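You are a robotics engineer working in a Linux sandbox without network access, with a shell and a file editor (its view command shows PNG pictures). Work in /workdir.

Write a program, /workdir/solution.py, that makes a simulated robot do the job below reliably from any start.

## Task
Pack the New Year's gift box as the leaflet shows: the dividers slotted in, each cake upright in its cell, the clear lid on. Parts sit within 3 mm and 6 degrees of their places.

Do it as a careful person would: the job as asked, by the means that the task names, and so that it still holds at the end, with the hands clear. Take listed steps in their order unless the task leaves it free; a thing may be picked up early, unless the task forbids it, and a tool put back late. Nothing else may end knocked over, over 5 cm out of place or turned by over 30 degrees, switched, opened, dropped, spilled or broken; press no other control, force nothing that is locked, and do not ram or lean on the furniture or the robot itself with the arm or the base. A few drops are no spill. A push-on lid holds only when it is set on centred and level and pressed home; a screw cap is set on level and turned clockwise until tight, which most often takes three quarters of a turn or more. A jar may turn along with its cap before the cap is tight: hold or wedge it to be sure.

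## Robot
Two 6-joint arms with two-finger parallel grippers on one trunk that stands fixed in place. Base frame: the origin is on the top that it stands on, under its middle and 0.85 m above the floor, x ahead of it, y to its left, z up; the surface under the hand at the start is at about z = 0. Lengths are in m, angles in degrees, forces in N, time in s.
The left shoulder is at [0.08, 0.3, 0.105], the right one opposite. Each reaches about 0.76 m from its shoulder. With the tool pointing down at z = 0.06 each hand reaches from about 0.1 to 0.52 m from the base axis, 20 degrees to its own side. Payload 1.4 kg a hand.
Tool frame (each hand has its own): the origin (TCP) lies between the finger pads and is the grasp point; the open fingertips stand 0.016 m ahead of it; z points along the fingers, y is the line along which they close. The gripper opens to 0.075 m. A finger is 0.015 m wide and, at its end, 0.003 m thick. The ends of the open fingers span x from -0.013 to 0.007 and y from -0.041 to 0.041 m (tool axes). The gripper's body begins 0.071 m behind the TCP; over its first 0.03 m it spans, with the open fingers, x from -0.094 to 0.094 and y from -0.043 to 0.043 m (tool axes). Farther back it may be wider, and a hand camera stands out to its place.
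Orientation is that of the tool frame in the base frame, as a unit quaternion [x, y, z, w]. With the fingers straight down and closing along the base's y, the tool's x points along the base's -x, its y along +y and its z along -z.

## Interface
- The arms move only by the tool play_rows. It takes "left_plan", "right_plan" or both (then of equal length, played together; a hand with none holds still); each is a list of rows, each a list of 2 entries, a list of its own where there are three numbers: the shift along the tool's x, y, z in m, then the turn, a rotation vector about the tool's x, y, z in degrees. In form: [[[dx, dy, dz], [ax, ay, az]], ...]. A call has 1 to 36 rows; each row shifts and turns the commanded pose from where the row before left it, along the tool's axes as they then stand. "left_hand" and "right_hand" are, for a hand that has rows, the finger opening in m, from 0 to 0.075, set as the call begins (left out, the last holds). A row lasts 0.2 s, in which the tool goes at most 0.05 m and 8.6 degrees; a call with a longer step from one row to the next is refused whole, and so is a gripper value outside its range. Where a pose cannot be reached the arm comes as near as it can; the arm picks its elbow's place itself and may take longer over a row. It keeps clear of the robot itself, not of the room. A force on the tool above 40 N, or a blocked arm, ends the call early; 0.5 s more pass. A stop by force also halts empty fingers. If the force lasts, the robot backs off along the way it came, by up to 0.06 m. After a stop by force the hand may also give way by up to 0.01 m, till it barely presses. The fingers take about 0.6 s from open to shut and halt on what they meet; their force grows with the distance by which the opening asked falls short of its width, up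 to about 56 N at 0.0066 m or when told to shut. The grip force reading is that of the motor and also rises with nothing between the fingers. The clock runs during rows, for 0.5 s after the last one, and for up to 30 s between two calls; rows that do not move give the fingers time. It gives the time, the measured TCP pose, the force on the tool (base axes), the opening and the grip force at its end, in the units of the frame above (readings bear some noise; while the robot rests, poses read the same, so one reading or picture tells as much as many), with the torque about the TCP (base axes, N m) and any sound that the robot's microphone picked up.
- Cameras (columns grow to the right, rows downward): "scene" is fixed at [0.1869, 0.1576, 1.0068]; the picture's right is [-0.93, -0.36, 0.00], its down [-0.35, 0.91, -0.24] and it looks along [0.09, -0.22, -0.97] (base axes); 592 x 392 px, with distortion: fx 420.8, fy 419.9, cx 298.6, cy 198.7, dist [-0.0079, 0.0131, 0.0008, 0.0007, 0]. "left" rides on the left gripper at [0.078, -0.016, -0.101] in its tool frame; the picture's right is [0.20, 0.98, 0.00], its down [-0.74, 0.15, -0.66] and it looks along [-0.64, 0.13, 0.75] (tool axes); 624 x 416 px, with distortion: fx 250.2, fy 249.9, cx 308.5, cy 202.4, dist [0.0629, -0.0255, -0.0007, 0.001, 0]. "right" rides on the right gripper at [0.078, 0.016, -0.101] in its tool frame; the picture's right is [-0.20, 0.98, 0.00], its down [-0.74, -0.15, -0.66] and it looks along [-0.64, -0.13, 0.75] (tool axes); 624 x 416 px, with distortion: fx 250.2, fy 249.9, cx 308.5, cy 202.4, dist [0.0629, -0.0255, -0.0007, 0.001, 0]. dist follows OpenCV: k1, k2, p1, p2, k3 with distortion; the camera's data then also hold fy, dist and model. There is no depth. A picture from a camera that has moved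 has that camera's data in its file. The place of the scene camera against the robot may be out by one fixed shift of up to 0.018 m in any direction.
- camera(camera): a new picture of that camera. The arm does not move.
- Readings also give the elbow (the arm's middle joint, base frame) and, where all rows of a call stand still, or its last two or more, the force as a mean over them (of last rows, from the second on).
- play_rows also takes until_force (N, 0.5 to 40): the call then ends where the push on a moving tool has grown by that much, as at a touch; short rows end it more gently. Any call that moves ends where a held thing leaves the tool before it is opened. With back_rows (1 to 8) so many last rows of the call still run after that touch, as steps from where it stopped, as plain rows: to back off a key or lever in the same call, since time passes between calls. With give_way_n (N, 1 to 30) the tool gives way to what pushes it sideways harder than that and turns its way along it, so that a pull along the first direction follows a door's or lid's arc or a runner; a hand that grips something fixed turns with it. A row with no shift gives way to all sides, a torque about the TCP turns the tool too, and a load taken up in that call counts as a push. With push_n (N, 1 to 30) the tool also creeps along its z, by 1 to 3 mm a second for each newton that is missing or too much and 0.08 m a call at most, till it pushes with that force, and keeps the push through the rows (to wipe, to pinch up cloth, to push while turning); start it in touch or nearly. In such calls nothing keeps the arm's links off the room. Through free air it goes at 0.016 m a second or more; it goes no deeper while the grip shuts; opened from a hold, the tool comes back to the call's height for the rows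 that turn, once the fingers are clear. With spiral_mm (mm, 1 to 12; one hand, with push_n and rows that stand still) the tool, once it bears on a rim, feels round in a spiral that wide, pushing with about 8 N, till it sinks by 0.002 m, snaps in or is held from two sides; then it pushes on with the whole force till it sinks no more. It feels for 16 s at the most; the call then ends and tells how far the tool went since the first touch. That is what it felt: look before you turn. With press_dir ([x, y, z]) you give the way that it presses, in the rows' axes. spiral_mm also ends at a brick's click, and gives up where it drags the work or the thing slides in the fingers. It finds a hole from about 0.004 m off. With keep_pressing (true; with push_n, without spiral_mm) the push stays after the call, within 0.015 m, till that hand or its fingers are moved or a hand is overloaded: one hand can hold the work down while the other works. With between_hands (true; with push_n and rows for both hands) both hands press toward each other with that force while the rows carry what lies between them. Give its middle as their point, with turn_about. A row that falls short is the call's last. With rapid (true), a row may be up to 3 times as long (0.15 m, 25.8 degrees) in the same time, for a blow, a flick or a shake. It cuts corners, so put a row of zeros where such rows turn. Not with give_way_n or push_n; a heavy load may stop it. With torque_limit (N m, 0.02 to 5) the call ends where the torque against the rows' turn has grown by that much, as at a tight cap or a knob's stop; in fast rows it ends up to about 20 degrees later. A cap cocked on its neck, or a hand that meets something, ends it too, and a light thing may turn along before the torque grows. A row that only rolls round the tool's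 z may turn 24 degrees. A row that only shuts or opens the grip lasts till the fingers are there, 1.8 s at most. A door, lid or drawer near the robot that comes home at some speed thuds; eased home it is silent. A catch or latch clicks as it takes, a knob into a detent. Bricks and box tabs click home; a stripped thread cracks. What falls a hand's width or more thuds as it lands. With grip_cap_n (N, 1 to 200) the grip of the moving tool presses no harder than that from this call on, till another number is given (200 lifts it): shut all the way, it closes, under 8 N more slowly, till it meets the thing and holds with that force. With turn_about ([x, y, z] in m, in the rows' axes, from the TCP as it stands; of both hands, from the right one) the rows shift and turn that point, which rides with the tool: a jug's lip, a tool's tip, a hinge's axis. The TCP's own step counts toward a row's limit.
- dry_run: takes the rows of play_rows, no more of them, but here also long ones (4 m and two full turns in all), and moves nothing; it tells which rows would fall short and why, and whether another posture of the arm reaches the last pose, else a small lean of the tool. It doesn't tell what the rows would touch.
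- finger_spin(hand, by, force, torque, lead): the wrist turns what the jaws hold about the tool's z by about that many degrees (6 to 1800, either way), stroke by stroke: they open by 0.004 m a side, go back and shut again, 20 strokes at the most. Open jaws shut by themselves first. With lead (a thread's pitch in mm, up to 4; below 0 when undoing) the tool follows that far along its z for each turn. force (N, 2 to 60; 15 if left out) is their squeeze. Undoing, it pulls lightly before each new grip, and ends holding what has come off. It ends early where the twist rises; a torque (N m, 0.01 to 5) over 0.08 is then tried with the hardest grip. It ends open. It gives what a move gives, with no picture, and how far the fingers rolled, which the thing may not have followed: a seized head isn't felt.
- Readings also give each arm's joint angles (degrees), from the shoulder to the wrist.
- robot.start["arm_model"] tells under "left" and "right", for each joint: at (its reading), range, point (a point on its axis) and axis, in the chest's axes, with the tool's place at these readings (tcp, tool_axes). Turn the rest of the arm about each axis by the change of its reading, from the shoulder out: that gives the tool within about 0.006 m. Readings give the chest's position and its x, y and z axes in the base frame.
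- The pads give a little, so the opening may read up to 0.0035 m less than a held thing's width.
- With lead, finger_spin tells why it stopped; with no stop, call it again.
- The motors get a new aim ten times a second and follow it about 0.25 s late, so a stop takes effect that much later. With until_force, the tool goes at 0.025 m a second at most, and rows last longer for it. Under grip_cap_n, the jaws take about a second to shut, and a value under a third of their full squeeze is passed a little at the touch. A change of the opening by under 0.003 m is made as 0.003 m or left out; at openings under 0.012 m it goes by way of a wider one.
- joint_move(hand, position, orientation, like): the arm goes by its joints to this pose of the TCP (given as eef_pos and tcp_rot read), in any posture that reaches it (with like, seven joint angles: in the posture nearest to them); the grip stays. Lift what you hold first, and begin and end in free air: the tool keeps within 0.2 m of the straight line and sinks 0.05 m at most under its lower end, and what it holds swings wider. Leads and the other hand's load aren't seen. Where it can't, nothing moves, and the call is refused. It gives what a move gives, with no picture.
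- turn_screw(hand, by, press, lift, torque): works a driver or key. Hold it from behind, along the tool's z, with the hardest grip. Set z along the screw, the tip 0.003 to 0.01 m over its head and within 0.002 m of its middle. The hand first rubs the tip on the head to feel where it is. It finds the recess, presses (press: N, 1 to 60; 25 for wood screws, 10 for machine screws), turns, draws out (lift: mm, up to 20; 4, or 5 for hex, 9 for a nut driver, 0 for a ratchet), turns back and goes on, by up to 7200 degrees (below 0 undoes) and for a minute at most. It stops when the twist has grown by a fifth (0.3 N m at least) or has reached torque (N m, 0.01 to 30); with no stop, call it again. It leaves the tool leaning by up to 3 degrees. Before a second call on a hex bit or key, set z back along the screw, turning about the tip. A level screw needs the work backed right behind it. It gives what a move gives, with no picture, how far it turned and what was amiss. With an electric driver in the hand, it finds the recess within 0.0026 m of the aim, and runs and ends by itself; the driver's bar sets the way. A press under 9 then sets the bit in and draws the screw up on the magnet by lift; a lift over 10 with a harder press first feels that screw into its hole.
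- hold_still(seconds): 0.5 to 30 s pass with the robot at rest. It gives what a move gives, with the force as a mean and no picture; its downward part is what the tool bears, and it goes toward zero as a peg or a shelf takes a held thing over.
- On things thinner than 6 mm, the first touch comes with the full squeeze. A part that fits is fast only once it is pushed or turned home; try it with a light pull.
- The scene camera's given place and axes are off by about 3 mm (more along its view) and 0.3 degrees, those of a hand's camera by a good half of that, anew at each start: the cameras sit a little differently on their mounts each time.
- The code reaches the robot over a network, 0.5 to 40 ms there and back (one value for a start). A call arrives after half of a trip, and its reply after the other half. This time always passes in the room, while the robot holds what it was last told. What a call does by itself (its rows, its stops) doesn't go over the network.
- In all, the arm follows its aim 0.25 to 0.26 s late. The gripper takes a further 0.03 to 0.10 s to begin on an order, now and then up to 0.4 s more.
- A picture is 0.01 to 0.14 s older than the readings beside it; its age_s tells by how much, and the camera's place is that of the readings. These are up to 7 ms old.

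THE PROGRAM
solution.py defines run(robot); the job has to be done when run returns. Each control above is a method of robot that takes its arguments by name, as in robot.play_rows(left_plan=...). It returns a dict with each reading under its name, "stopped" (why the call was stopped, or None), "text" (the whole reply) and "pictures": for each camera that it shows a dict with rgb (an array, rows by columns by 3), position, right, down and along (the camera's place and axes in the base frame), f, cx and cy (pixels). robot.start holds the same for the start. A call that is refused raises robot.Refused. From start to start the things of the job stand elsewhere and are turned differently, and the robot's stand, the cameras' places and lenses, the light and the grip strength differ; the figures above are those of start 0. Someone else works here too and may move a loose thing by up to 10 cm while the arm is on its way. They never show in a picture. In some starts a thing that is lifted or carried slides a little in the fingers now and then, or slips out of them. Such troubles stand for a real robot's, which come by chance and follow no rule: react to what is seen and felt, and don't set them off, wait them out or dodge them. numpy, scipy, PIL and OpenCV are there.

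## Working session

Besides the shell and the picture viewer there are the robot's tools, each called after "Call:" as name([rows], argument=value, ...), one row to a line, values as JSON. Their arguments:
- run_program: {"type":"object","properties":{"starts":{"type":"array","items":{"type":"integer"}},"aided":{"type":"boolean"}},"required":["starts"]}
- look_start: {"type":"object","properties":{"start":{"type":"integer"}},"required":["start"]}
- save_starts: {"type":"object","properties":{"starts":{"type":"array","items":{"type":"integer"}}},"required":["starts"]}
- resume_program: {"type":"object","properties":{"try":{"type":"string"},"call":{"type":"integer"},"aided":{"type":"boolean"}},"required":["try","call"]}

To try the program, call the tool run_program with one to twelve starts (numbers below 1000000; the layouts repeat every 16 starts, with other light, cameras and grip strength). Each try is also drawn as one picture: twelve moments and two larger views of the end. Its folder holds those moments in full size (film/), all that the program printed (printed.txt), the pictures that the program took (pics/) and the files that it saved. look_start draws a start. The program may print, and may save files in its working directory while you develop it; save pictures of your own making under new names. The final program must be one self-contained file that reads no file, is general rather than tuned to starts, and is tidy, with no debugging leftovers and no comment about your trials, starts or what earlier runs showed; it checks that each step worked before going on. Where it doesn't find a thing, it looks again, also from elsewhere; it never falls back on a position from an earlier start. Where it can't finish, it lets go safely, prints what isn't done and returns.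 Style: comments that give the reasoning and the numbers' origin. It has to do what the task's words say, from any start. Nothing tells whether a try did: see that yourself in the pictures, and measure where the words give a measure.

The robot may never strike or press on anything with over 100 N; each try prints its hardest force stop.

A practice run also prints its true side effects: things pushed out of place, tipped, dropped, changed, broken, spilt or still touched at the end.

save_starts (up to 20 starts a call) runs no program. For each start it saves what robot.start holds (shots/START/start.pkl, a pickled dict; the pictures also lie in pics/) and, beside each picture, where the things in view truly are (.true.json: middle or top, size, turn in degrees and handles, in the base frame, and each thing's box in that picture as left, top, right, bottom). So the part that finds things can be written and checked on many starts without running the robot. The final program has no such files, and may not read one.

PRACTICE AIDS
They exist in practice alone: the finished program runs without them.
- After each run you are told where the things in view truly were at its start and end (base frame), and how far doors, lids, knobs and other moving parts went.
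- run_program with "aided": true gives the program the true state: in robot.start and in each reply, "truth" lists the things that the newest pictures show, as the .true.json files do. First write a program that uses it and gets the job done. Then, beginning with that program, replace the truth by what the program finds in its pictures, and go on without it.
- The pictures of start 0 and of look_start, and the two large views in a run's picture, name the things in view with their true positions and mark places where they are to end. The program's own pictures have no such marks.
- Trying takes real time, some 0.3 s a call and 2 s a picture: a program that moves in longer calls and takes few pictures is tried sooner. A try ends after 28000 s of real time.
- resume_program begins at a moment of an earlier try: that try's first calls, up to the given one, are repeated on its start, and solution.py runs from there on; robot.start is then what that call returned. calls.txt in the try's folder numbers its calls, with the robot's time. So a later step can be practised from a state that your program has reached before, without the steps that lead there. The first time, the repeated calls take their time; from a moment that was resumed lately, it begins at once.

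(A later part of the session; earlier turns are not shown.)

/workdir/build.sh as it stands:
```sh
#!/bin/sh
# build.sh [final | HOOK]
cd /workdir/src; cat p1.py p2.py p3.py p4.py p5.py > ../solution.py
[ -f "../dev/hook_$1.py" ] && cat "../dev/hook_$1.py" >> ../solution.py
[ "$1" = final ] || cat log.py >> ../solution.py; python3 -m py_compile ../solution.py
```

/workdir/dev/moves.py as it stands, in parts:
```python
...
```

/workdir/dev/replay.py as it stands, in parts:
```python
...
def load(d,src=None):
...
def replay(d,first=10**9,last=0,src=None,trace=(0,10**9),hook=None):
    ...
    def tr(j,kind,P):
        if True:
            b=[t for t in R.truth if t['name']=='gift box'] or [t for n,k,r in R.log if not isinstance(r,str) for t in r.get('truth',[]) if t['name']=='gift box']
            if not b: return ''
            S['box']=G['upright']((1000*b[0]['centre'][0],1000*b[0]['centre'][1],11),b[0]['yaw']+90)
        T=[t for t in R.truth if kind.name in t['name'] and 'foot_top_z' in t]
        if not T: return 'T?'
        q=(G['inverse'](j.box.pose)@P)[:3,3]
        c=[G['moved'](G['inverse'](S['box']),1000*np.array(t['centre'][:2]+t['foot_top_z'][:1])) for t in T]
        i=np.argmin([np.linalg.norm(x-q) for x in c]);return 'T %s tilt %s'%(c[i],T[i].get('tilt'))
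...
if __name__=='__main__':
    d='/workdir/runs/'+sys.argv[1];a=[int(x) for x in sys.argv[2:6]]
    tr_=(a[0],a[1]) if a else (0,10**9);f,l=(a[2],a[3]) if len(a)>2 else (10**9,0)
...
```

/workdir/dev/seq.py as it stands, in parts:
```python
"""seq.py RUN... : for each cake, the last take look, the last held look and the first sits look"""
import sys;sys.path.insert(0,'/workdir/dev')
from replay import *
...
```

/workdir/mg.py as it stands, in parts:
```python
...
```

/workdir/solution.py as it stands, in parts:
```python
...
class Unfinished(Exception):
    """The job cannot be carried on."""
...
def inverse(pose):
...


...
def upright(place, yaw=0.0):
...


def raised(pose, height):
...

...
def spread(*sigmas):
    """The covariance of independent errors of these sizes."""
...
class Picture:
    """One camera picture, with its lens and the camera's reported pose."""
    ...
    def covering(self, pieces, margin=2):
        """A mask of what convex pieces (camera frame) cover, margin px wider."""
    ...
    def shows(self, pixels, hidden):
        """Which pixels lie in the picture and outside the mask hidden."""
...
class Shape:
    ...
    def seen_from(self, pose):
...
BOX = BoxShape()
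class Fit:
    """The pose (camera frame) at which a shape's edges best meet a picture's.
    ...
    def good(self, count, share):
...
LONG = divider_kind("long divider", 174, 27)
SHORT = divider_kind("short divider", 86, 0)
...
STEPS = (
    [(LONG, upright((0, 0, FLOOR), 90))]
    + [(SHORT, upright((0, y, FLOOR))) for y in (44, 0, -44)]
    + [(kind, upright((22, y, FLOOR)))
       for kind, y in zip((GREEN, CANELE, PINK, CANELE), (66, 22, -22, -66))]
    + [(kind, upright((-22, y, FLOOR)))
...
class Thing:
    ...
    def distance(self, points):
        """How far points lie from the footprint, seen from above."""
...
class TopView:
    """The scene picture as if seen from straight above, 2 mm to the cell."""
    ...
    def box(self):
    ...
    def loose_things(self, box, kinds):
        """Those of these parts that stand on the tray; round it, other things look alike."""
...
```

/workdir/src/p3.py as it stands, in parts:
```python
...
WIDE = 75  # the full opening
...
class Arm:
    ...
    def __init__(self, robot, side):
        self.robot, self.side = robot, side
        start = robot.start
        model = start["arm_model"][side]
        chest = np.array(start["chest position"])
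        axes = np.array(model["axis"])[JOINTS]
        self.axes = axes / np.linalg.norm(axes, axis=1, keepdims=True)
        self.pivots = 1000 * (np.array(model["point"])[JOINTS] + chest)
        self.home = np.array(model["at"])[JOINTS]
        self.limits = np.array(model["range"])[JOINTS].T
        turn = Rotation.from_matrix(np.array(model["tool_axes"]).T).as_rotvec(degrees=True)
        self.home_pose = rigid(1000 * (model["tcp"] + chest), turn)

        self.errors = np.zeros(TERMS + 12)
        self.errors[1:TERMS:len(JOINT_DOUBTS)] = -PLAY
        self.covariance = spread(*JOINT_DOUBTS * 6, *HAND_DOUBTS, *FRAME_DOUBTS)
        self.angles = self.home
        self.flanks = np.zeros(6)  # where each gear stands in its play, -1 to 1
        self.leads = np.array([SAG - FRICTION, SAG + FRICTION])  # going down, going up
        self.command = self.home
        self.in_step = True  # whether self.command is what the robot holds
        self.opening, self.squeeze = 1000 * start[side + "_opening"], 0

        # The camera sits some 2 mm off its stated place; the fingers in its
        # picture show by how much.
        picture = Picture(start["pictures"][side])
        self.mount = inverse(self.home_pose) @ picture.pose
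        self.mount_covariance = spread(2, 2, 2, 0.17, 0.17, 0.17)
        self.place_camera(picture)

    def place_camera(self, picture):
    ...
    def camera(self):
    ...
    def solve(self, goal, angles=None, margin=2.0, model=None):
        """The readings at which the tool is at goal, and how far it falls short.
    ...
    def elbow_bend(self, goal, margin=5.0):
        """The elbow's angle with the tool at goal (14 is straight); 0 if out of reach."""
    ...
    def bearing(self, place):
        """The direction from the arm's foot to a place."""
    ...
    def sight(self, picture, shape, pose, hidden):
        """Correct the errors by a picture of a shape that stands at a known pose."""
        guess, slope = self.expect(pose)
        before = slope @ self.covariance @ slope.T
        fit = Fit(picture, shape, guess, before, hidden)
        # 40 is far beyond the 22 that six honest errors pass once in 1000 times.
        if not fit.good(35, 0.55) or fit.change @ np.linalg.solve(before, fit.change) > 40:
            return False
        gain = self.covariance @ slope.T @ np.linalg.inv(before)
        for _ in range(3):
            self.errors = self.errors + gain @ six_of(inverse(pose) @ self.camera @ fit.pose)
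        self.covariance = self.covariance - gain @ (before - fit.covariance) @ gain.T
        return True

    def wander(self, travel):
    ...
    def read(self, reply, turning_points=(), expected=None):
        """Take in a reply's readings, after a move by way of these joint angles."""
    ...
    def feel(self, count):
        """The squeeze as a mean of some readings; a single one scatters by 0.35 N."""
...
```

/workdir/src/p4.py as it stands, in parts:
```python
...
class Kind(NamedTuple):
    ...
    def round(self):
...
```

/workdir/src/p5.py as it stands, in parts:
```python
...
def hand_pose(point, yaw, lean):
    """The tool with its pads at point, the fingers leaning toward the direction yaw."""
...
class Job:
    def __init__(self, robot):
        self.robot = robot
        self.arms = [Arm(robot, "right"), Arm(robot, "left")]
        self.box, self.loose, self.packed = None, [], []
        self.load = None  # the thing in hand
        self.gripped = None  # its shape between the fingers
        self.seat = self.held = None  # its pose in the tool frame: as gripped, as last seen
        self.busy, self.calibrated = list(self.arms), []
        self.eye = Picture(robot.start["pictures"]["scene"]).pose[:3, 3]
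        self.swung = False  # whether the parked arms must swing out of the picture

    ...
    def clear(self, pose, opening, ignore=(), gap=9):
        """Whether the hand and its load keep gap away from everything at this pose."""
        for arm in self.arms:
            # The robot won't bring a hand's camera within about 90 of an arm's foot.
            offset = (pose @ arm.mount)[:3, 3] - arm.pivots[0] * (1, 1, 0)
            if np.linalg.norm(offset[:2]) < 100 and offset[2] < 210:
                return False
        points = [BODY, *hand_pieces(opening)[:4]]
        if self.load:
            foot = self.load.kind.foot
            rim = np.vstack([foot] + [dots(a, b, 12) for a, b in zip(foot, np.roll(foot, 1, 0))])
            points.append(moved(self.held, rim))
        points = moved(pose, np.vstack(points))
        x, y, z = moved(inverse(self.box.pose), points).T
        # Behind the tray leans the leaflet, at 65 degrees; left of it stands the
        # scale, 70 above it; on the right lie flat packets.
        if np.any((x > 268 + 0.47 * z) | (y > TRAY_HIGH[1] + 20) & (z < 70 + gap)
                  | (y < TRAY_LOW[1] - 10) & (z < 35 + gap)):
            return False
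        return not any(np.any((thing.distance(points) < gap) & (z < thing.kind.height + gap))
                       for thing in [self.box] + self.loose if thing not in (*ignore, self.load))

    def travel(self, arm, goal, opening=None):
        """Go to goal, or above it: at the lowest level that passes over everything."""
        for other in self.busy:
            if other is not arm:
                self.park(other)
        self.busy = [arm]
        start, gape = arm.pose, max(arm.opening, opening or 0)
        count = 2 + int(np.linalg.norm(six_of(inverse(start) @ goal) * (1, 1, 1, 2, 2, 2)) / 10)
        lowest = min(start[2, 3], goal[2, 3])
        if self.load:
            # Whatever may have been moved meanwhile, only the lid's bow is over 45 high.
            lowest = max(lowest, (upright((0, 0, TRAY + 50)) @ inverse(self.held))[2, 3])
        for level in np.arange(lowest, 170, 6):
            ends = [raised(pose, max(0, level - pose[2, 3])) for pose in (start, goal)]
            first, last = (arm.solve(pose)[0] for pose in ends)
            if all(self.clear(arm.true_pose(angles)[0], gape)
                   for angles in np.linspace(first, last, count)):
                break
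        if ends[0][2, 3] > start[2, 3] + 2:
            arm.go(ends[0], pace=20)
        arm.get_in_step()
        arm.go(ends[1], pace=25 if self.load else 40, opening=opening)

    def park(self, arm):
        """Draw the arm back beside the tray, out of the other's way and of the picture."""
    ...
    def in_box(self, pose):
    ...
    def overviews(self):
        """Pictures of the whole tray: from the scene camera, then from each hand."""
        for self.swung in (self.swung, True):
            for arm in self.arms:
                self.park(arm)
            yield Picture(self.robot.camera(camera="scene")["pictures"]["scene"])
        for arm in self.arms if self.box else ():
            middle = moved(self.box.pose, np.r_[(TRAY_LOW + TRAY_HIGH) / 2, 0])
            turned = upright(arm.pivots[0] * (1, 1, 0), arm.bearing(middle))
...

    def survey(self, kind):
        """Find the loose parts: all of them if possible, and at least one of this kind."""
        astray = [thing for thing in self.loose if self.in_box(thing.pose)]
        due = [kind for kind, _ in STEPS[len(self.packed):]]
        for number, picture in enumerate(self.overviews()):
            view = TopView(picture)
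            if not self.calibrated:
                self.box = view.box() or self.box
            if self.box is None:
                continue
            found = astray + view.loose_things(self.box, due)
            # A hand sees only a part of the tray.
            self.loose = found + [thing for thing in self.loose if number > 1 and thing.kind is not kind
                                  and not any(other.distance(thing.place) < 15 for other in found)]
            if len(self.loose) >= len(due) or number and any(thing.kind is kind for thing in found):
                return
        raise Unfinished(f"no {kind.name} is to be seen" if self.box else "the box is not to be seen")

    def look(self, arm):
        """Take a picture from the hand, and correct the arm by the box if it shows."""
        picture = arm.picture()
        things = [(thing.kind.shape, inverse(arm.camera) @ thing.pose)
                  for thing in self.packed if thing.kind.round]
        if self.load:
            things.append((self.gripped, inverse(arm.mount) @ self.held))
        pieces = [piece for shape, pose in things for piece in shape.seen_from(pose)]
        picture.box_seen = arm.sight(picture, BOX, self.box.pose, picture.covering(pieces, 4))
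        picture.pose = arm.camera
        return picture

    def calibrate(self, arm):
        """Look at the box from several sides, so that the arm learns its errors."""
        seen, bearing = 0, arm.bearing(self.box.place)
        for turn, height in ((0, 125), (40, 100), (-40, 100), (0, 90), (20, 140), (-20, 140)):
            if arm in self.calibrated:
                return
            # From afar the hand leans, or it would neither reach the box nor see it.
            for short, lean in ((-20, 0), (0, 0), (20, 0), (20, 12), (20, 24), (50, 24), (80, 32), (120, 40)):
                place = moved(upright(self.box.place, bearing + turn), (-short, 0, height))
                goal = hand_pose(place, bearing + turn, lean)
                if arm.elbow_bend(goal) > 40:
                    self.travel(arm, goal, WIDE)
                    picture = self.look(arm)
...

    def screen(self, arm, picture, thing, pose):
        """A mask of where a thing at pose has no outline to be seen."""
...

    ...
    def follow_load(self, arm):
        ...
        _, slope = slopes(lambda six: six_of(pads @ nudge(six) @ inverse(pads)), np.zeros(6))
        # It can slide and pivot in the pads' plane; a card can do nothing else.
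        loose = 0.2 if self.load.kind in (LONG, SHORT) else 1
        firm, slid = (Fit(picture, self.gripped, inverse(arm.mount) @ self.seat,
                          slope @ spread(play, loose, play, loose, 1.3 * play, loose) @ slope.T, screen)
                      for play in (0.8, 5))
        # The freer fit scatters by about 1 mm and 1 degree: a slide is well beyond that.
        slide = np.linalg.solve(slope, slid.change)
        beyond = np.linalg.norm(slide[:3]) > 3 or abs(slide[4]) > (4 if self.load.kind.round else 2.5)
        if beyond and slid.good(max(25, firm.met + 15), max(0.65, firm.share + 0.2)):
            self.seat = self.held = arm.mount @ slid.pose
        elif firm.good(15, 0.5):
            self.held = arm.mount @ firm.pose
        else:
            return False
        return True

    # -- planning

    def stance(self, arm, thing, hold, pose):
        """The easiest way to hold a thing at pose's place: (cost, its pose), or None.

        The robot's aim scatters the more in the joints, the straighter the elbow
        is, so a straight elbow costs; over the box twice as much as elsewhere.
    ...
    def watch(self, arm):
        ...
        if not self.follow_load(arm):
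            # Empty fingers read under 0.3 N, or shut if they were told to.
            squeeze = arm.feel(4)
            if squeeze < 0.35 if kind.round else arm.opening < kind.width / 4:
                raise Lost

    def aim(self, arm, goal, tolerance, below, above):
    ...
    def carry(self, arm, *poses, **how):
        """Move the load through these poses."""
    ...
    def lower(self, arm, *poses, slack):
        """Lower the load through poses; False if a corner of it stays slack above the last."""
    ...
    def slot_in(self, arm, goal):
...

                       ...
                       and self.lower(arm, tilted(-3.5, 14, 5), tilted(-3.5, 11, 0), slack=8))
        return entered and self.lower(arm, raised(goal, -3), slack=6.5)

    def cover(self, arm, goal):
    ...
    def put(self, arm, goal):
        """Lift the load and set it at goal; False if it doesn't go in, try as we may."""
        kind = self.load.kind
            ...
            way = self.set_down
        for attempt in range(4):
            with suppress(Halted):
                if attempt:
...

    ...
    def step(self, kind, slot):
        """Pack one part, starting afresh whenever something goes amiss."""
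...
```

```bash
cd /workdir; python3 dev/check.py 032; python3 dev/offs.py 032; python3 dev/moves.py 032; (python3 dev/replay.py 032_start114 322 342 | cut -c1-130 > /tmp/a & python3 dev/replay.py 032_start117 350 372 | cut -c1-130; wait; echo; cat /tmp/a) | grep -v "> "
```

```text
032_start113 497 OK  l1.0 s1.0 s1.0 s0.5 g0.7 g0.8 s1.0 s1.3 c0.9 c0.9 c1.0 c1.4 L1.4
032_start114 497 OK  l0.0 s0.2 s0.0 s0.2 g1.2 g0.4 s1.3 s0.2 c1.3 c1.1 c1.8 c1.0 L2.2
032_start115 520 OK  l1.4 s1.2 s1.4 s1.2 g0.7 g0.4 s0.2 s0.8 c2.1 c0.4 c1.6 c1.8 L0.0
032_start116 518 OK  l0.0 s0.3 s0.0 s0.3 g0.5 g1.2 s0.2 s0.2 c0.2 c0.5 c1.4 c0.8 L1.0
032_start117 550 OK  l0.0 s0.1 s0.0 s0.1 g1.8 g0.5 s1.5 s0.8 c2.1 c0.6 c0.6 c2.5 L1.4
032_start118 482 OK  l0.0 s0.6 s1.0 s1.0 g0.3 g1.0 s1.7 s0.3 c0.9 c0.6 c1.5 c0.9 L1.4
032_start119 480 OK  l0.0 s1.3 s1.0 s0.4 g1.2 g0.7 s0.3 s0.9 c0.3 c1.5 c1.6 c0.3 L1.0
032_start120 463 OK  l0.0 s0.7 s0.0 s0.8 g0.8 g1.2 s0.5 s1.0 c0.5 c0.2 c1.5 c0.5 L1.0
032_start121 453 OK  l1.4 s0.8 s1.4 s0.2 g0.9 g1.3 s0.2 s0.2 c1.0 c0.7 c1.1 c0.2 L1.0
032_start122 534 OK  l0.0 s0.7 s0.0 s0.7 g1.1 g2.5 s0.2 s1.5 c0.2 c0.6 c1.8 c0.9 L1.0
032_start123 512 OK  l1.0 s0.3 s1.0 s0.7 g0.5 g0.5 s0.9 s1.1 c0.9 c1.6 c1.9 c1.4 L1.4
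032_start124 503 OK  l0.0 s0.5 s1.0 s0.7 g1.2 g0.2 s0.5 s1.5 c2.5 c0.8 c2.0 c0.5 L1.0
93 mean [-0.1  0.2 -0.0  0.3 -0.0  0.3] sd [ 0.7  0.7  0.8  0.7  0.8  0.7] end norm p50/90/max [ 0.8  1.8  2.7] release sd [ 0.5  0.4] later sd [ 0.1  0.1]
032_start117 550 459:green t[0.519, -0.138, 0.03] tilt0
032_start120 463 275:gift bo[0.435, 0.135, 0.044] tilt0
032_start121 453 194:canele[0.315, 0.153, 0.03] tilt0
350 go l z56 miss [-0.1 0.1 1.3 -0.1 -0.1 0 ]
351 thing True [-34.7 325.4 0.4 0 0 5.6] T [-34.5 324.2 0 ] tilt 0 0/0 78/83
352 go l z56 miss [0.3 0.2 -2.6 -0.1 0.2 0.3]
353 thing True [-34.9 325.5 0.5 0 0 5.6] T [-34.5 324.2 0 ] tilt 0 0/0 82/90
354 go l z56 miss [-0.9 -0.4 -0.3 0 -0.2 0.1]
355 thing True [-34.8 325.7 0.1 0 0 5.6] T [-34.5 324.2 0 ] tilt 0 0/0 80/83
357 fingers (34.5,) 33.9 0.0
358 fingers (31.849999999999998,) 31.1 1.1
360 go l z87 miss [0.2 0.3 -1.7 0.2 -0.2 -0 ]
361 load False box [-35.3 325.1 31.6 -0.2 -0.2 5.5] held [11.1 0 44.9] T [-34.5 324.2 0 ] tilt 0 0/0 0/63 17/82
366 fingers (40.099999999999994,) 39.9 0.1
367 go l z119 miss [0.3 0.8 -0.3 -0.2 0.3 -0.1]
368 go l z151 miss [-0.5 -1.2 -0.7 0 0.1 -0.3]
371 go l z106 miss [-1.6 -0.7 -0.9 0.2 -0.5 0.4]
372 thing True [-33.4 326.3 0 0 0 5.5] T [-34.5 324.2 0 ] tilt 0 0/0 78/83

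322 go l z93 miss [0.3 0.5 2 0.1 -0.2 0.3]
323 load True box [-20.7 66.3 36.1 0.2 -0.3 -58.9] held [9.6 -0 43 ] T [-20.9 66.4 36 ] tilt 1 109/118 34/53 38/49
324 go l z76 miss [0.5 -0.3 0.7 -0.3 0 0 ]
325 load True box [-21.4 66.1 20.3 0.6 -0.2 -58.4] held [9.4 -0.1 43.2] T [-22 67.3 21 ] tilt 1 106/114 35/51 40/50
326 go l z63 miss [0.1 -0.4 0.9 -0 -0.1 0.1]
327 load False box [-22.3 65.2 6.9 0.1 -0.1 -58.8] held [9.4 -0.1 43.2] T [-22.9 66.3 8 ] tilt 1 100/105 9/19 15/20
334 load False box [-21 66 7.2 0.5 -0 -58.7] held [9.4 -0.1 43.2] T [-21 67.4 8 ] tilt 1 101/104 12/22 12/18
339 fingers (38.2,) 38.2 0.1
340 go l z93 miss [1.7 -0.1 0.2 0 0.2 0.1]
341 thing True [-20.8 67.2 5.2 0 0 -58.7] T [-21 67.4 5 ] tilt 0 112/117 27/39
342 go l z115 miss [-0.3 -0.3 0.3 0 -0.2 -0 ]
```

```bash
cd /workdir && python3 - <<'E'
import pickle
for run,a,b in(('032_start114',305,339),('032_start117',356,366)):
    s,L=pickle.load(open(f'runs/{run}/log.pkl','rb'))
    print(run,*['%d:%.1f/%.1f'%(i,1000*L[i-1][2]['left_opening'],L[i-1][2]['left_grip_force']) for i in range(a,b) if L[i-1][0]!='camera'])
E
(python3 dev/replay.py 032_start122 19 56 | cut -c1-130 > /tmp/a & python3 dev/replay.py 032_start123 22 32 | cut -c1-130; wait; echo; cat /tmp/a) | grep -v "> " | sed 's/held \[[^]]*\] //; s/load True box//'
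```

```text
032_start114 306:75.0/0.1 307:75.0/0.1 309:54.1/0.2 311:54.1/0.0 313:54.1/0.0 314:32.0/0.1 315:29.2/0.8 316:29.2/0.9 317:29.2/0.7 319:29.2/0.8 320:29.2/0.9 322:29.2/0.7 324:29.2/0.5 326:29.2/0.2 328:29.2/0.8 329:29.2/0.9 330:29.2/1.0 331:29.2/1.3 332:29.2/0.6 333:29.2/0.5 335:29.2/0.6 336:29.2/0.2 337:29.2/0.1 338:29.2/0.2
032_start117 356:53.9/0.0 357:33.9/0.0 358:31.1/1.1 359:31.1/0.9 360:31.1/0.1 362:31.1/0.1 363:31.1/0.1 364:31.1/0.0 365:31.1/0.1
22  [177.7 -15 27.3 0.5 0.1 89.7] T [178.5 -14.4 27 ] tilt 0 81/99 58/63 58/63
23 go r z100 miss [-0.4 -0.8 0.6 0.4 -0.3 -0.1]
24 go r z100 miss [1.6 -1 0.4 0.1 0.3 -0.2]
25  [1.8 -2.8 56.1 0.1 0.5 90 ] T [1.8 -4.1 55 ] tilt 1 193/205 62/63 62/63
26 go r z84 miss [0.6 0.4 0.3 -0.1 0 -0.1]
27  [-1 -0.6 41.4 -0 -4.9 90.4] T [-1.2 -2.9 33 ] tilt 5 201/213 62/63 62/63
29  [1 1.1 41.8 -0.2 -5.4 89.9] T [0.9 -1.1 33 ] tilt 6 196/207 61/63 62/63
30 go r z69 miss [-2 0.5 -6.7 0.3 0.4 0 ]
31  [-0.2 -1.8 34.3 -0.3 -4.4 89.7] T [-0.2 -3 27 ] tilt 5 212/214 58/59 58/59
31 < lower False
31 < slot_in False
32  [-0.1 -1.9 34.3 -0.3 -4.4 89.7] T [-0.2 -3 27 ] tilt 5 212/214 58/60 58/59

20 fingers (0, 30) 1.1 59.2
21 go r z72 miss [-0 0.9 -0.3 0.1 -0 -0 ]
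22  [177.8 -14.7 30.5 0.2 -0.3 89.8] T [178.4 -15.4 30 ] tilt 0 81/102 60/61 59/62
23 go r z98 miss [-0 -0 0.3 0.2 -0.1 -0.1]
24 go r z98 miss [0.2 0.6 -1.5 0.4 -0.2 -0.2]
25  [0.1 -1.5 58.1 -0.2 -0.1 90 ] T [-0.1 -2 57 ] tilt 1 190/206 60/61 61/62
26 go r z82 miss [-0.4 0.7 -1.6 0.3 0.1 -0 ]
27  [-0.9 -0.7 43.8 -0.1 -5 90.1] T [-1.1 -0.9 36 ] tilt 5 208/213 60/61 61/62
28 go r z67 miss [-2.8 2.6 -6.5 0 0.2 0.7]
29  [-1.4 -0.3 34.6 0.2 -4.7 89.1] T [-2 -0.9 27 ] tilt 4 209/214 59/61 60/62
29 < lower False
29 < slot_in False
30  [-1.3 -0.3 34.6 0.2 -4.6 89 ] T [-2 -0.9 27 ] tilt 4 212/214 59/61 61/62
31 go r z87 miss [-0.1 0 -1 0.5 -0.2 -0.2]
32  [-1.7 -0.8 47.4 -0.1 -4.7 89 ] T [-3.1 -1.8 40 ] tilt 4 206/212 60/61 61/62
33 go r z104 miss [-0.8 -0.3 -0.8 0.4 -0.3 -0.2]
34 go r z104 miss [-0.3 1.1 0.8 -0.2 -0.2 0 ]
35  [-1.5 0.9 61 0.4 -0.2 90 ] T [-3 0.2 60 ] tilt 1 176/204 60/61 61/62
36 go r z82 miss [-0.9 1.7 -1.4 0.2 0.1 -0.3]
37  [-1.7 0.6 43.3 -0.3 -4.9 90.3] T [-2 0.1 35 ] tilt 5 207/213 60/61 61/62
39  [-0.3 0.1 43.4 -0.6 -4.8 90.3] T [-1.1 -0.9 35 ] tilt 5 208/212 60/61 61/62
40 go r z67 miss [-1.9 2.1 -7.5 0.2 0.2 -0.2]
41  [-2.2 -0.6 35 -0.2 -4.8 90.1] T [-3.1 -1.8 27 ] tilt 5 213/216 58/60 59/61
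41 < lower False
41 < slot_in False
42  [-2.2 -0.6 35 -0.2 -4.8 90 ] T [-3.1 -1.8 27 ] tilt 5 211/216 59/61 59/61
43 go r z87 miss [0 0.5 0.1 0.2 -0.3 -0.2]
44  [-2.9 -1.1 46.6 -0.4 -4.9 90.1] T [-4.2 -2.8 39 ] tilt 5 209/213 60/61 61/62
45 go r z104 miss [-0.4 0.1 -1 0.3 -0.1 -0.1]
46 go r z104 miss [0.3 1.3 0.3 -0.1 -0.1 -0.1]
47  [-1.5 -0.1 61.6 0.2 -0.2 90 ] T [-3 -0.8 60 ] tilt 1 173/203 60/61 61/62
48 go r z82 miss [-1.7 0.3 -1.3 0 -0.2 -0.3]
49  [-0.3 1.3 43.6 -0.1 -5.1 90.3] T [-0.9 1.1 35 ] tilt 5 209/213 60/61 61/62
50 go r z67 miss [0.1 0.8 0.1 -0.1 0 -0.1]
51  [-0.2 1.2 27.1 -0.2 -5.1 90.3] T [-1 0.1 18 ] tilt 5 183/208 54/55 55/56
52 go r z58 miss [-2.1 -0.3 -0.1 0.1 -0.7 -0.2]
53  [-0.1 -0.6 16.7 -0.1 -0.7 90.2] T [-0.1 -1 15 ] tilt 1 182/199 48/51 49/52
54 go r z44 miss [-1.3 0.8 -3.5 -0.1 -0.2 -0.1]
55  [-0.1 0.2 6.2 -0.1 -0.2 90 ] T [0 0 5.] tilt 1 167/173 38/44 41/47
```

```bash
cd /workdir && python3 dev/replay.py 032_start124 104 160 | cut -c1-130 | grep -v "> " | sed 's/held \[[^]]*\] //; s/load True box//; s/ tilt.*//' | awk '{printf "%s | ", $0} NR%2==0 {print ""}'
```

```text
104 fingers (0, 30) 0.8 32.7 | 105 go r z72 miss [-0.1 0.2 2.2 -0.1 0.1 -0 ] | 
106  [147.9 -13.2 28.3 0.3 0.2 89.9] T [147.9 -15.1 28 ] | 107 go r z97 miss [-0.6 -0.6 1.6 0.1 -0 0 ] | 
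108 go r z97 miss [-0 1.6 0.6 -0.2 0.2 0.4] | 109  [0.3 -40.7 55 0.3 -0.8 -0.7] T [-0.1 -40.3 49 ] | 
110 go r z81 miss [0.1 -1.2 0.1 0 -0.1 0 ] | 111  [-0.1 -45.1 38.9 -0 -0.2 -0.1] T [0.5 -45.3 33 ] | 
112 go r z59 miss [1.5 0.1 -0 0.1 0.2 -0.2] | 113 load False box [-1.2 -43.7 17.3 0 0.1 0.1] T [-0.7 -43.4 12 ] | 
118 go r z44 miss [0.6 -0.5 -6.6 -0.3 0.5 0.3] | 119 load False box [-0.6 -44 9.3 0.3 0.4 -0.4] T [-0.6 -44.4 5 ] | 
123 < lower False | 123 < slot_in False | 
124 load False box [-0.7 -44.1 9.2 0.3 0.4 -0.4] T [-0.6 -44.4 5 ] | 128 go r z89 miss [-0 -0.1 0.3 -0 -0.2 -0.1] | 
129  [-1.6 -44.3 46.8 0.4 0.4 -0.5] T [-1.6 -44.5 43 ] | 130 go r z98 miss [-1 0.6 -0.8 -0.1 -0.2 -0 ] | 
131 go r z98 miss [0.1 -0.9 0.2 0.1 0.1 0.2] | 132  [-0.5 -45.3 56.1 -0.1 0.1 -0.3] T [-0.5 -45.4 52 ] | 
133 go r z81 miss [-0.6 0.3 0.3 0 -0 0.1] | 134  [0.6 -43.8 38.5 -0.1 0.1 -0.1] T [0.3 -43.3 34 ] | 
135 go r z59 miss [1.2 0.4 0.2 0.1 0.1 -0.2] | 136 load False box [-0.9 -43.8 16.7 -0.1 0.1 0.2] T [-1.7 -43.5 12 ] | 
141 go r z44 miss [0.7 -0.6 -6.5 -0.2 0.3 0.3] | 142 load False box [-0.4 -44.1 9 0.3 0.3 -0.3] T [-0.6 -44.4 5 ] | 
146 < lower False | 146 < slot_in False | 
147 load False box [-0.5 -44.1 8.9 0.3 0.3 -0.3] T [-0.6 -44.4 5 ] | 151 go r z89 miss [0.5 0 -0.4 -0.1 -0.1 -0 ] | 
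152  [-1.6 -44.2 47.3 0.4 0.3 -0.4] T [-1.6 -44.5 44 ] | 153 go r z98 miss [0.1 -0.2 0.6 -0 -0 -0 ] | 
154 go r z98 miss [1 -1 0.4 0.2 -0.1 0 ] | 155  [-1.5 -44.9 56 -0.1 -0.1 0 ] T [-1.6 -44.5 52 ] | 
156 go r z81 miss [0.1 0.2 0.7 -0 -0.1 -0 ] | 157  [-0.2 -43.5 38.1 0.1 -0 0 ] T [0.3 -43.3 34 ] | 
158 go r z59 miss [0.3 -0.2 1.1 -0.3 0.3 0.3] | 159  [-1 -44.1 16.1 0.1 0.5 -0.4] T [-0.6 -44.4 12 ] | 
160 go r z44 miss [0.1 -0.2 -5.1 0 0.3 0.2] | 
```

```bash
cd /workdir && V=1 BOX="(200,0,440,260)" S=2 COLS=3 python3 dev/replay.py 032_start124 105 134 106 111 | grep "fit gold\|load" | cut -c1-120 | sed 's/box.*held/held/'
```

```text
106 fit gold 59/60 [-0.5 -0 0.4 0.2 0.2 0.1] sd [0.3 0.1 0.7 0.2 0.7 0.1]
106 fit gold 58/60 [-0.8 0.1 1.8 0.2 0.1 0 ] sd [0.4 0.2 1.5 0.2 1 0.2]
106 load True held [22 -0 30.3] T [147.9 -15.1 28 ] tilt 0
109 fit gold 47/52 [-0.1 0.2 -0.4 0.1 -0.7 -0 ] sd [0.3 0.1 0.7 0.2 0.8 0.2]
109 fit gold 49/50 [0.5 0.1 -0.1 0.1 -3.4 0 ] sd [0.3 0.2 1.6 0.2 0.8 0.2]
109 load True held [21.5 0.2 31 ] T [-0.1 -40.3 49 ] tilt 4
111 fit gold 42/49 [-0.1 0.2 -0.4 0.1 -0.7 -0 ] sd [0.3 0.1 0.7 0.2 0.8 0.2]
111 fit gold 47/48 [0.5 0.1 -0.1 0.1 -3.3 0 ] sd [0.3 0.2 1.6 0.2 0.8 0.2]
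111 load True held [21.6 0.2 31 ] T [0.5 -45.3 33 ] tilt 3
113 fit gold 17/36 [-0.2 0.1 -0.3 0 -0.3 -0.1] sd [0.6 0.2 0.8 0.2 0.9 0.2]
113 fit gold 18/34 [-0.3 0 -0.6 0 -1.1 -0 ] sd [1.3 0.2 1.7 0.2 2.6 0.2]
113 load False held [21.6 0.2 31 ] T [-0.7 -43.4 12 ] tilt 3
119 fit gold 15/34 [-0.3 -0 -0.1 -0 -0.2 -0 ] sd [0.6 0.2 0.7 0.2 0.9 0.2]
119 fit gold 14/31 [-0.5 -0 0 0 -0.9 -0 ] sd [1.4 0.2 1.9 0.2 2.9 0.2]
119 load False held [21.6 0.2 31 ] T [-0.6 -44.4 5 ] tilt 2
124 fit gold 15/34 [-0.3 0 -0.1 -0 -0.2 -0 ] sd [0.6 0.2 0.7 0.2 0.9 0.2]
124 fit gold 14/32 [-0.4 -0 -0.1 -0 -0.8 -0 ] sd [1.5 0.2 1.9 0.2 3 0.2]
124 load False held [21.6 0.2 31 ] T [-0.6 -44.4 5 ] tilt 2
129 fit gold 46/51 [-0.2 0.1 -0.3 0.1 -0.6 -0 ] sd [0.3 0.1 0.7 0.2 0.8 0.2]
129 fit gold 50/51 [0.2 0.1 0.1 0.1 -2.8 0 ] sd [0.3 0.2 1.6 0.2 0.7 0.2]
129 load True held [21.6 0.1 31 ] T [-1.6 -44.5 43 ] tilt 2
132 fit gold 45/50 [-0.1 0.1 -0.3 0.1 -0.7 -0 ] sd [0.3 0.1 0.7 0.2 0.7 0.1]
132 fit gold 49/50 [0.3 0.1 0.2 0.1 -3.1 0 ] sd [0.3 0.2 1.6 0.2 0.8 0.2]
132 load True held [21.5 0.1 31 ] T [-0.5 -45.4 52 ] tilt 3
134 fit gold 45/50 [-0.1 0.1 -0.2 0.2 -0.6 -0 ] sd [0.3 0.1 0.7 0.2 0.8 0.2]
134 fit gold 48/49 [0.3 0.1 0.2 0.1 -3 0 ] sd [0.3 0.2 1.6 0.2 0.8 0.2]
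134 load True held [21.5 0.2 30.9] T [0.3 -43.3 34 ] tilt 3
```

View /workdir/v/a.png

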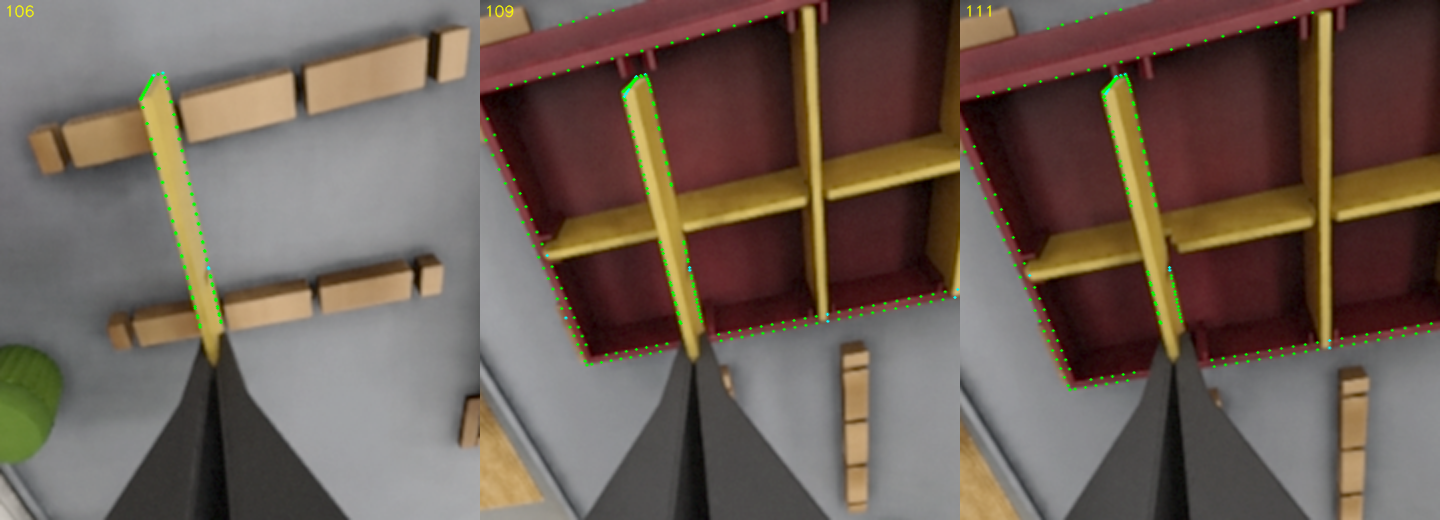

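```bash
cd /workdir && cat > dev/slides.py <<'E'
"""slides.py RUN... : firm and slid fits of every look at a load -> v/sl/RUN.pkl"""
import sys;sys.path.insert(0,'/workdir/dev')
from replay import *
import io,contextlib
os.makedirs('/workdir/v/sl',exist_ok=True)
def collect(run):
    out=[]
    def hook(G,R,S):
        J=G['Job'];inv=G['inverse'];F=[];F0=G['Fit'].__init__
        def init(s,*a,**k): F0(s,*a,**k);F.append(s)
        G['Fit'].__init__=init
        g=J.follow_load
        def fl(j,arm):
            seat=j.seat;r=g(j,arm);firm,slid=F[-2:];F.clear();pads=inv(seat)@G['rigid'](G['PADS'])
            _,sl=G['slopes'](lambda x:G['six_of'](pads@G['nudge'](x)@inv(pads)),np.zeros(6))
            k=j.load.kind;P=arm.camera@firm.pose;Ps=arm.camera@slid.pose
            T=[t for t in R.truth if k.name in t['name'] and 'foot_top_z' in t]
            t=min(T,key=lambda t:np.linalg.norm(1000*np.array(t['centre'])-P[:3,3]-(0,0,k.height/2))) if T else None
            low=lambda P:G['moved'](P,k.foot)[:,2].min();tilt=lambda P:np.degrees(np.arccos(min(1,P[2,2])))
            out.append(dict(n=R.n,kind=k.name,firm=(firm.met,firm.due),slid=(slid.met,slid.due),slide=np.linalg.solve(sl,slid.change),taken=j.seat is not seat,z=P[2,3]-11,
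               err=t and (low(P)-1000*t['foot_top_z'][0],tilt(P)-t.get('tilt',0)),serr=t and (low(Ps)-1000*t['foot_top_z'][0],tilt(Ps)-t.get('tilt',0))))
            return r
        J.follow_load=fl
    with contextlib.redirect_stdout(io.StringIO()): replay('/workdir/runs/'+run,trace=(0,0),hook=hook)
    pickle.dump(out,open(f'/workdir/v/sl/{run}.pkl','wb'))
for r in sys.argv[1:]: collect(r)
E
cd runs; A=$(ls -d 03[012]_*); cd ..; echo $A | tr ' ' '\n' | xargs -P2 -n3 python3 dev/slides.py; echo done
```

```text
Still running in the background as job /tmp/bash_jobs.1000/b6fb41dadfa0 (pid 3884).
```

```bash
cd /workdir && cat > dev/slides2.py <<'E'
import pickle,glob,numpy as np,sys
np.set_printoptions(precision=1,suppress=True,linewidth=200)
D=[dict(r,run=f[-7:-4]) for f in sorted(glob.glob('/workdir/v/sl/'+(sys.argv+[''])[1]+'*')) for r in pickle.load(open(f,'rb')) if r['err']]
for k in sorted({r['kind'] for r in D}):
    X=[r for r in D if r['kind']==k and abs(r['err'][0])<2.6 and abs(r['err'][1])<2.1 and r['slid'][0]>=40 and r['slid'][0]>.7*r['slid'][1]]
    S=np.array([r['slide'][[0,2,4]] for r in X]);print(k,len(X),'x,z,tilt mean',S.mean(0),'sd',S.std(0),'max',abs(S).max(0),'share',np.percentile([r['slid'][0]/r['slid'][1] for r in X],[5,50]).round(2).tolist())
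last=None
for r in D:
    if abs(r['err'][0])>3.3 or abs(r['err'][1])>2.6 or r['taken']:
        if not last or last['run']!=r['run'] or r['n']-last['n']>20 or r['taken']:
            print(r['run'],r['n'],r['kind'][:6],'z%.0f'%r['z'],'%d/%d %d/%d'%(*r['firm'],*r['slid']),r['slide'][[0,2,4]],'err',np.array(r['err']),'serr',np.array(r['serr']),'TAKEN'*r['taken'])
        last=r
E
ls v/sl | wc -l; python3 dev/slides2.py
```

```text
20
canele 214 x,z,tilt mean [ 0.9 -1.1 -2.1] sd [0.6 0.8 1.3] max [3.3 3.2 5.9] share [0.8, 0.89]
green tea cake 159 x,z,tilt mean [ 0.1 -0.1 -1.2] sd [1.  0.8 1.7] max [2.9 1.9 4.9] share [0.83, 0.97]
lid 136 x,z,tilt mean [-0.4  0.3  0.2] sd [0.5 0.6 0.7] max [1.7 1.5 1.9] share [0.71, 0.77]
long divider 137 x,z,tilt mean [-0.1  0.4  0.4] sd [0.3 0.8 0.7] max [0.8 2.3 3.3] share [0.9, 0.98]
short divider 208 x,z,tilt mean [ 0.3 -0.7  0.1] sd [0.3 1.  0.4] max [1.1 3.7 2.3] share [0.88, 0.98]
strawberry cake 136 x,z,tilt mean [ 0.6 -0.1 -1.6] sd [0.7 0.8 1.4] max [2.5 2.7 6.4] share [0.81, 0.95]
101 214 strawb z19 26/36 35/36 [ 0.9 -0.6 -6.6] err [0.8 0.2] serr [-0.7  6. ] TAKEN
101 443 lid z28 0/122 6/124 [-0.1  3.1 -6.2] err [27.4  0.2] serr [14.   5.8] 
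102 180 canele z27 45/49 45/50 [ 1.5 -0.8 -2.8] err [3.8 0.4] serr [3.6 2.6] 
102 247 canele z26 45/64 47/64 [ 1.3 -2.  -2.3] err [7.5 0.5] serr [7.8 1.9] 
102 397 green  z30 49/58 50/58 [ 1.5 -0.8 -1.9] err [4.9 0.3] serr [5.1 1.9] 
102 424 lid z27 77/105 74/104 [-1.2  1.2  0.4] err [-6.3 -0.2] serr [-7.3  0.1] 
103 463 lid z29 71/100 75/99 [-1.3  2.1 -0.9] err [-4.   0.1] serr [-5.9  0.6] 
104 465 lid z27 69/114 71/118 [-0.6  0.3  1.2] err [-3.8  0.2] serr [-4.9  0.7] 
106 447 lid z29 53/117 54/116 [-0.   1.   1.2] err [-3.6  1.1] serr [-4.4  1.4] 
108 259 canele z25 56/62 56/63 [ 0.1  0.3 -1.4] err [ 3.5 -0.4] serr [ 3.2 -0.2] 
108 446 lid z23 71/96 73/97 [-1.1  1.5 -0.1] err [-3.9 -0.3] serr [-4.2 -0.4] 
110 463 lid z29 47/110 45/115 [-0.4  0.7  1.9] err [-3.7  0.3] serr [-5.8  1.3] 
113 23 long d z54 61/62 61/62 [-0.   1.2  2.5] err [ 4.3 -1.1] serr [0.5 0.2] 
113 261 canele z25 53/59 51/57 [ 0.6  0.3 -3.1] err [ 3.6 -0.6] serr [2.8 1.4] 
115 152 green  z27 78/79 77/79 [ 0.3 -0.8  0.5] err [4.2 0.7] serr [4.4 0.9] 
115 491 lid z21 74/102 77/102 [-1.3  1.8 -0.6] err [-5.9 -0.3] serr [-5.7 -0.7] 
116 499 lid z31 74/116 77/117 [-1.2  0.6  0.7] err [-3.7  0.8] serr [-4.3  0.8] 
117 361 strawb z32 0/63 17/82 [9.8 7.9 3.9] err [31.5  0.3] serr [20.4  3.8] 
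118 183 canele z26 43/49 41/49 [ 0.9 -1.5 -3.1] err [3.5 0.5] serr [3.4 2.7] 
118 253 canele z27 48/56 51/56 [ 1.3  0.1 -2.2] err [4.1 0.4] serr [3.6 2.1] 
118 292 canele z29 53/54 50/54 [-0.1 -1.   0.5] err [-3.9 -0.3] serr [-3.5 -0.1] 
118 325 strawb z28 74/74 69/71 [ 0.5 -1.6 -0.1] err [6.7 0.1] serr [ 7.2 -0.4] 
118 420 green  z28 69/69 62/62 [ 0.   0.5 -1.2] err [3.8 0.1] serr [3.4 0.8] 
118 457 lid z26 72/102 73/101 [-1.7  0.9  0.5] err [-6.5  0. ] serr [-7.2  0.1] 
119 453 lid z25 71/96 72/100 [-0.4  1.2  0.4] err [-5.3 -0.2] serr [-6.1  0. ] 
```

```bash
cd /workdir && python3 - <<'E'
import pickle,glob,numpy as np
np.set_printoptions(precision=1,suppress=True,linewidth=200)
D=[dict(r,run=f[-7:-4]) for f in sorted(glob.glob('v/sl/*')) for r in pickle.load(open(f,'rb')) if r['err']]
for k in('long divider','short divider'):
    X=[r for r in D if r['kind']==k and r['slid'][0]>=45 and r['slid'][0]>.85*r['slid'][1] and r['z']>33]
    print(k,len(X),'firm err sd',np.std([r['err'] for r in X],0),'rms slid',np.sqrt(np.mean(np.square([r['serr'] for r in X]),0)),'rms firm',np.sqrt(np.mean(np.square([r['err'] for r in X]),0)))
    for r in X:
        if abs(r['slide'][4])>1.8 or abs(r['slide'][2])>2.8: print('  ',r['run'],r['n'],'%d/%d %d/%d'%(*r['firm'],*r['slid']),r['slide'][[0,2,4]],'err',np.array(r['err']),'serr',np.array(r['serr']))
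E
```

```text
long divider 92 firm err sd [0.8 0.6] rms slid [0.9 0.5] rms firm [0.9 0.6]
   113 23 61/62 61/62 [-0.   1.2  2.5] err [ 4.3 -1.1] serr [0.5 0.2]
   113 25 61/62 60/62 [-0.   1.3  2.6] err [-0.9  1.9] serr [-0.3  0.3]
   113 27 61/62 61/62 [-0.   1.2  2.5] err [-1.   2.1] serr [-0.3  0.6]
   113 29 61/62 60/62 [-0.1  1.3  2.4] err [-0.4  1.3] serr [-0.1  0. ]
   113 31 61/62 61/62 [-0.   1.2  2.5] err [-0.9  2.1] serr [-0.4  0.7]
short divider 176 firm err sd [1.  0.7] rms slid [1.9 0.5] rms firm [1.4 0.8]
   103 99 51/51 49/51 [ 0.9 -3.7  0.2] err [ 1.8 -0.5] serr [ 4.5 -0.2]
   103 101 48/50 48/49 [ 1.  -3.4  0.8] err [ 2.5 -1. ] serr [ 5.3 -0.9]
   105 54 50/51 51/52 [ 0.2 -0.2 -2.6] err [ 2.6 -1.4] serr [ 1.4 -0. ]
   105 56 48/51 50/51 [ 0.2 -0.  -2.5] err [ 2.8 -1.6] serr [ 1.5 -0.4]
   112 116 52/52 50/52 [ 1.1 -3.6  0.2] err [ 2.7 -0.3] serr [ 5.1 -0. ]
   112 118 50/51 48/49 [ 1.1 -3.6  0.1] err [ 2.5 -0.6] serr [ 5.1 -0.4]
   115 89 52/53 52/53 [-0.  -0.1 -2.3] err [ 2.4 -1.7] serr [ 1.3 -0.5]
   115 91 48/51 50/51 [-0.  -0.  -2.2] err [ 3.  -1.9] serr [ 1.8 -0.7]
   124 109 47/52 49/50 [ 0.7 -1.1 -3.4] err [ 5.5 -3.2] serr [ 3.7 -0.6]
   124 111 42/49 47/48 [ 0.7 -1.1 -3.3] err [ 5.7 -2.8] serr [ 4.1 -0.3]
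   124 129 46/51 50/51 [ 0.8 -1.2 -2.8] err [ 3.5 -1.4] serr [ 2.9 -0.2]
   124 132 45/50 49/50 [ 0.8 -1.3 -3.1] err [ 4.  -2.8] serr [ 2.9 -0.7]
   124 134 45/50 48/49 [ 0.8 -1.4 -3. ] err [ 4.4 -2.9] serr [ 3.2 -0.7]
   124 152 46/51 49/50 [ 0.8 -1.3 -2.6] err [ 3.1 -1.5] serr [ 2.6 -0.2]
   124 155 47/51 51/51 [ 0.8 -1.3 -2.6] err [ 4.  -1.9] serr [2.9 0.2]
   124 157 43/49 47/48 [ 0.8 -1.4 -2.7] err [ 4.1 -1.9] serr [2.9 0.3]
```

```bash
cd /workdir && cp -r src src_032 && python3 - <<'E'
def sub(f,a,b):
    s=open(f).read();assert s.count(a)==1,(f,a,s.count(a));open(f,'w').write(s.replace(a,b))
def between(f,a,b,new):
    s=open(f).read();i=s.index(a);j=s.index(b,i);open(f,'w').write(s[:i]+new+s[j:])
P='src/p5.py'
between(P,'        # It can slide and pivot in the pads','    # -- planning','''        # It can slide and pivot in the pads' plane; a card can do nothing else.
        give = 0.2 if self.load.kind in (LONG, SHORT) else 1
        firm, slid = (Fit(picture, self.gripped, inverse(arm.mount) @ self.seat,
                          slope @ spread(play, give, play, give, 1.3 * play, give) @ slope.T, screen)
                      for play in (0.8, 5))
        # The freer fit scatters by 1 mm and, for a cake, 1.5 degrees, so a slide has
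        # to be well beyond that and to fit far better.  The tilt of a card or the
        # lid in full view is good to 0.7 degrees, and can be taken as it comes.
        slide = abs(np.linalg.solve(slope, slid.change))
        shifted = ((np.linalg.norm(slide[:3]) > 3 or slide[4] > 4)
                   and slid.good(max(25, firm.met + 15), max(0.65, firm.share + 0.2)))
        pivoted = (not self.load.kind.round and slide[4] > 2.1
                   and slid.good(45, max(0.7, firm.share - 0.03)))
        if shifted or pivoted:
            self.seat = self.held = arm.mount @ slid.pose
        elif firm.good(15, 0.5):
            self.held = arm.mount @ firm.pose
        else:
            return False
        return True

''')
sub(P,'''            # Empty fingers read under 0.3 N, or shut if they were told to.
            squeeze = arm.feel(4)
            if squeeze < 0.35 if kind.round else arm.opening < kind.width / 4:
                raise Lost
''','''            # Empty fingers read about 0.1 N, or shut if they were told to.
            squeeze = arm.feel(4)
            empty = squeeze < 0.22 if kind.round else arm.opening < kind.width / 4
            if empty:
                raise Lost
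''')
sub(P,'''        return entered and self.lower(arm, raised(goal, -3), slack=6.5)
''','''        # It either goes home, or stays 13 high on the end of a slot.
        return entered and self.lower(arm, raised(goal, -3), slack=9)
''')
sub(P,'for attempt in range(4):\n            with suppress','for attempt in range(6):\n            with suppress')
sub(P,"only the lid's bow is over 45 high.","only the lid's bow is over 48 high.")
sub(P,"False if it doesn't go in, try as we may.","False if it won't go in.")
sub(P,'''        self.busy, self.calibrated = list(self.arms), []
''','''        self.busy = list(self.arms)  # those that are not parked
''')
sub(P,'''        for self.swung in (self.swung, True):
            for arm in self.arms:
                self.park(arm)
            yield Picture(self.robot.camera(camera="scene")["pictures"]["scene"])
''','''        for _ in range(2):
            for arm in self.arms:
                self.park(arm)
            yield Picture(self.robot.camera(camera="scene")["pictures"]["scene"])
            self.swung = True  # something is missing; an elbow may hide it
''')
between(P,'        astray = [thing','    def screen(','''        astray = [thing for thing in self.loose if self.in_box(thing.pose)]
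        due = [step[0] for step in STEPS[len(self.packed):]]
        for number, picture in enumerate(self.overviews()):
            view = TopView(picture)
            if not any(arm.sightings for arm in self.arms):  # from then on it is their landmark
                self.box = view.box() or self.box
            if self.box is None:
                continue
            found = astray + view.loose_things(self.box, due)
            if number > 1:  # a hand sees only a part of the tray
                found += [thing for thing in self.loose if thing.kind is not kind
                          and all(other.distance(thing.place) > 15 for other in found)]
            self.loose = found
            if any(thing.kind is kind for thing in found) and (number or len(found) >= len(due)):
                return
        raise Unfinished(f"no {kind.name if self.box else 'box'} is to be seen")

    def look(self, arm):
        """Take a picture from the hand, and correct the arm by the box if it shows."""
        picture = arm.picture()
        things = [(thing.kind.shape, inverse(arm.camera) @ thing.pose)
                  for thing in self.packed if thing.kind.round]
        if self.load:
            things.append((self.gripped, inverse(arm.mount) @ self.held))
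        pieces = [piece for shape, pose in things for piece in shape.seen_from(pose)]
        arm.sight(picture, BOX, self.box.pose, picture.covering(pieces, 4))
        picture.pose = arm.camera
        return picture

    def calibrate(self, arm):
        """See the box from three sides, so that the arm learns its errors."""
        # From afar the hand stays short and leans, or it would neither reach the box nor see it.
        reaches = (-20, 0), (0, 0), (20, 0), (20, 12), (20, 24), (50, 24), (80, 32), (120, 40)
        for turn, height in (0, 125), (40, 100), (-40, 100), (0, 90), (20, 140), (-20, 140):
            if arm.sightings >= 3:
                break
            yaw = arm.bearing(self.box.place) + turn
            for short, lean in reaches:
                goal = upright(self.box.place, yaw) @ hand_pose((-short, 0, height), 0, lean)
                if arm.elbow_bend(goal) > 40:
                    self.travel(arm, goal, WIDE)
                    arm.place_camera(self.look(arm))
                    break
        if arm.sightings < 3:
            raise Unfinished(f"the {arm.side} hand's camera does not make out the box")

''')
Q='src/p3.py'
sub(Q,'''> 40:
            return False
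''','''> 40:
            return
''')
sub(Q,'''@ gain.T
        return True
''','''@ gain.T
        self.sightings += 1
''')
sub(Q,'''        self.angles = self.home
        self.flanks''','''        self.sightings = 0  # how many pictures have corrected them
        self.angles = self.home
        self.flanks''')
E
cat > dev/hook_back.py <<'E'

_FAIL={0:6,2:6,5:6,12:6}
def _mk(name):
    f=getattr(Job,name)
    def w(s,arm,goal):
        k=len(s.packed)
        if _FAIL.get(k):
            _FAIL[k]-=1;s.carry(arm,raised(goal,45 if k==12 else 34));return False
        return f(s,arm,goal)
    setattr(Job,name,w)
for _n in('slot_in','set_in','cover'): _mk(_n)
E
./build.sh back && awk 'length>100' src/p?.py | wc -l; python3 -m pyflakes solution.py 2>&1 | head -3
```

```text
13
python3.13: No module named pyflakes
```

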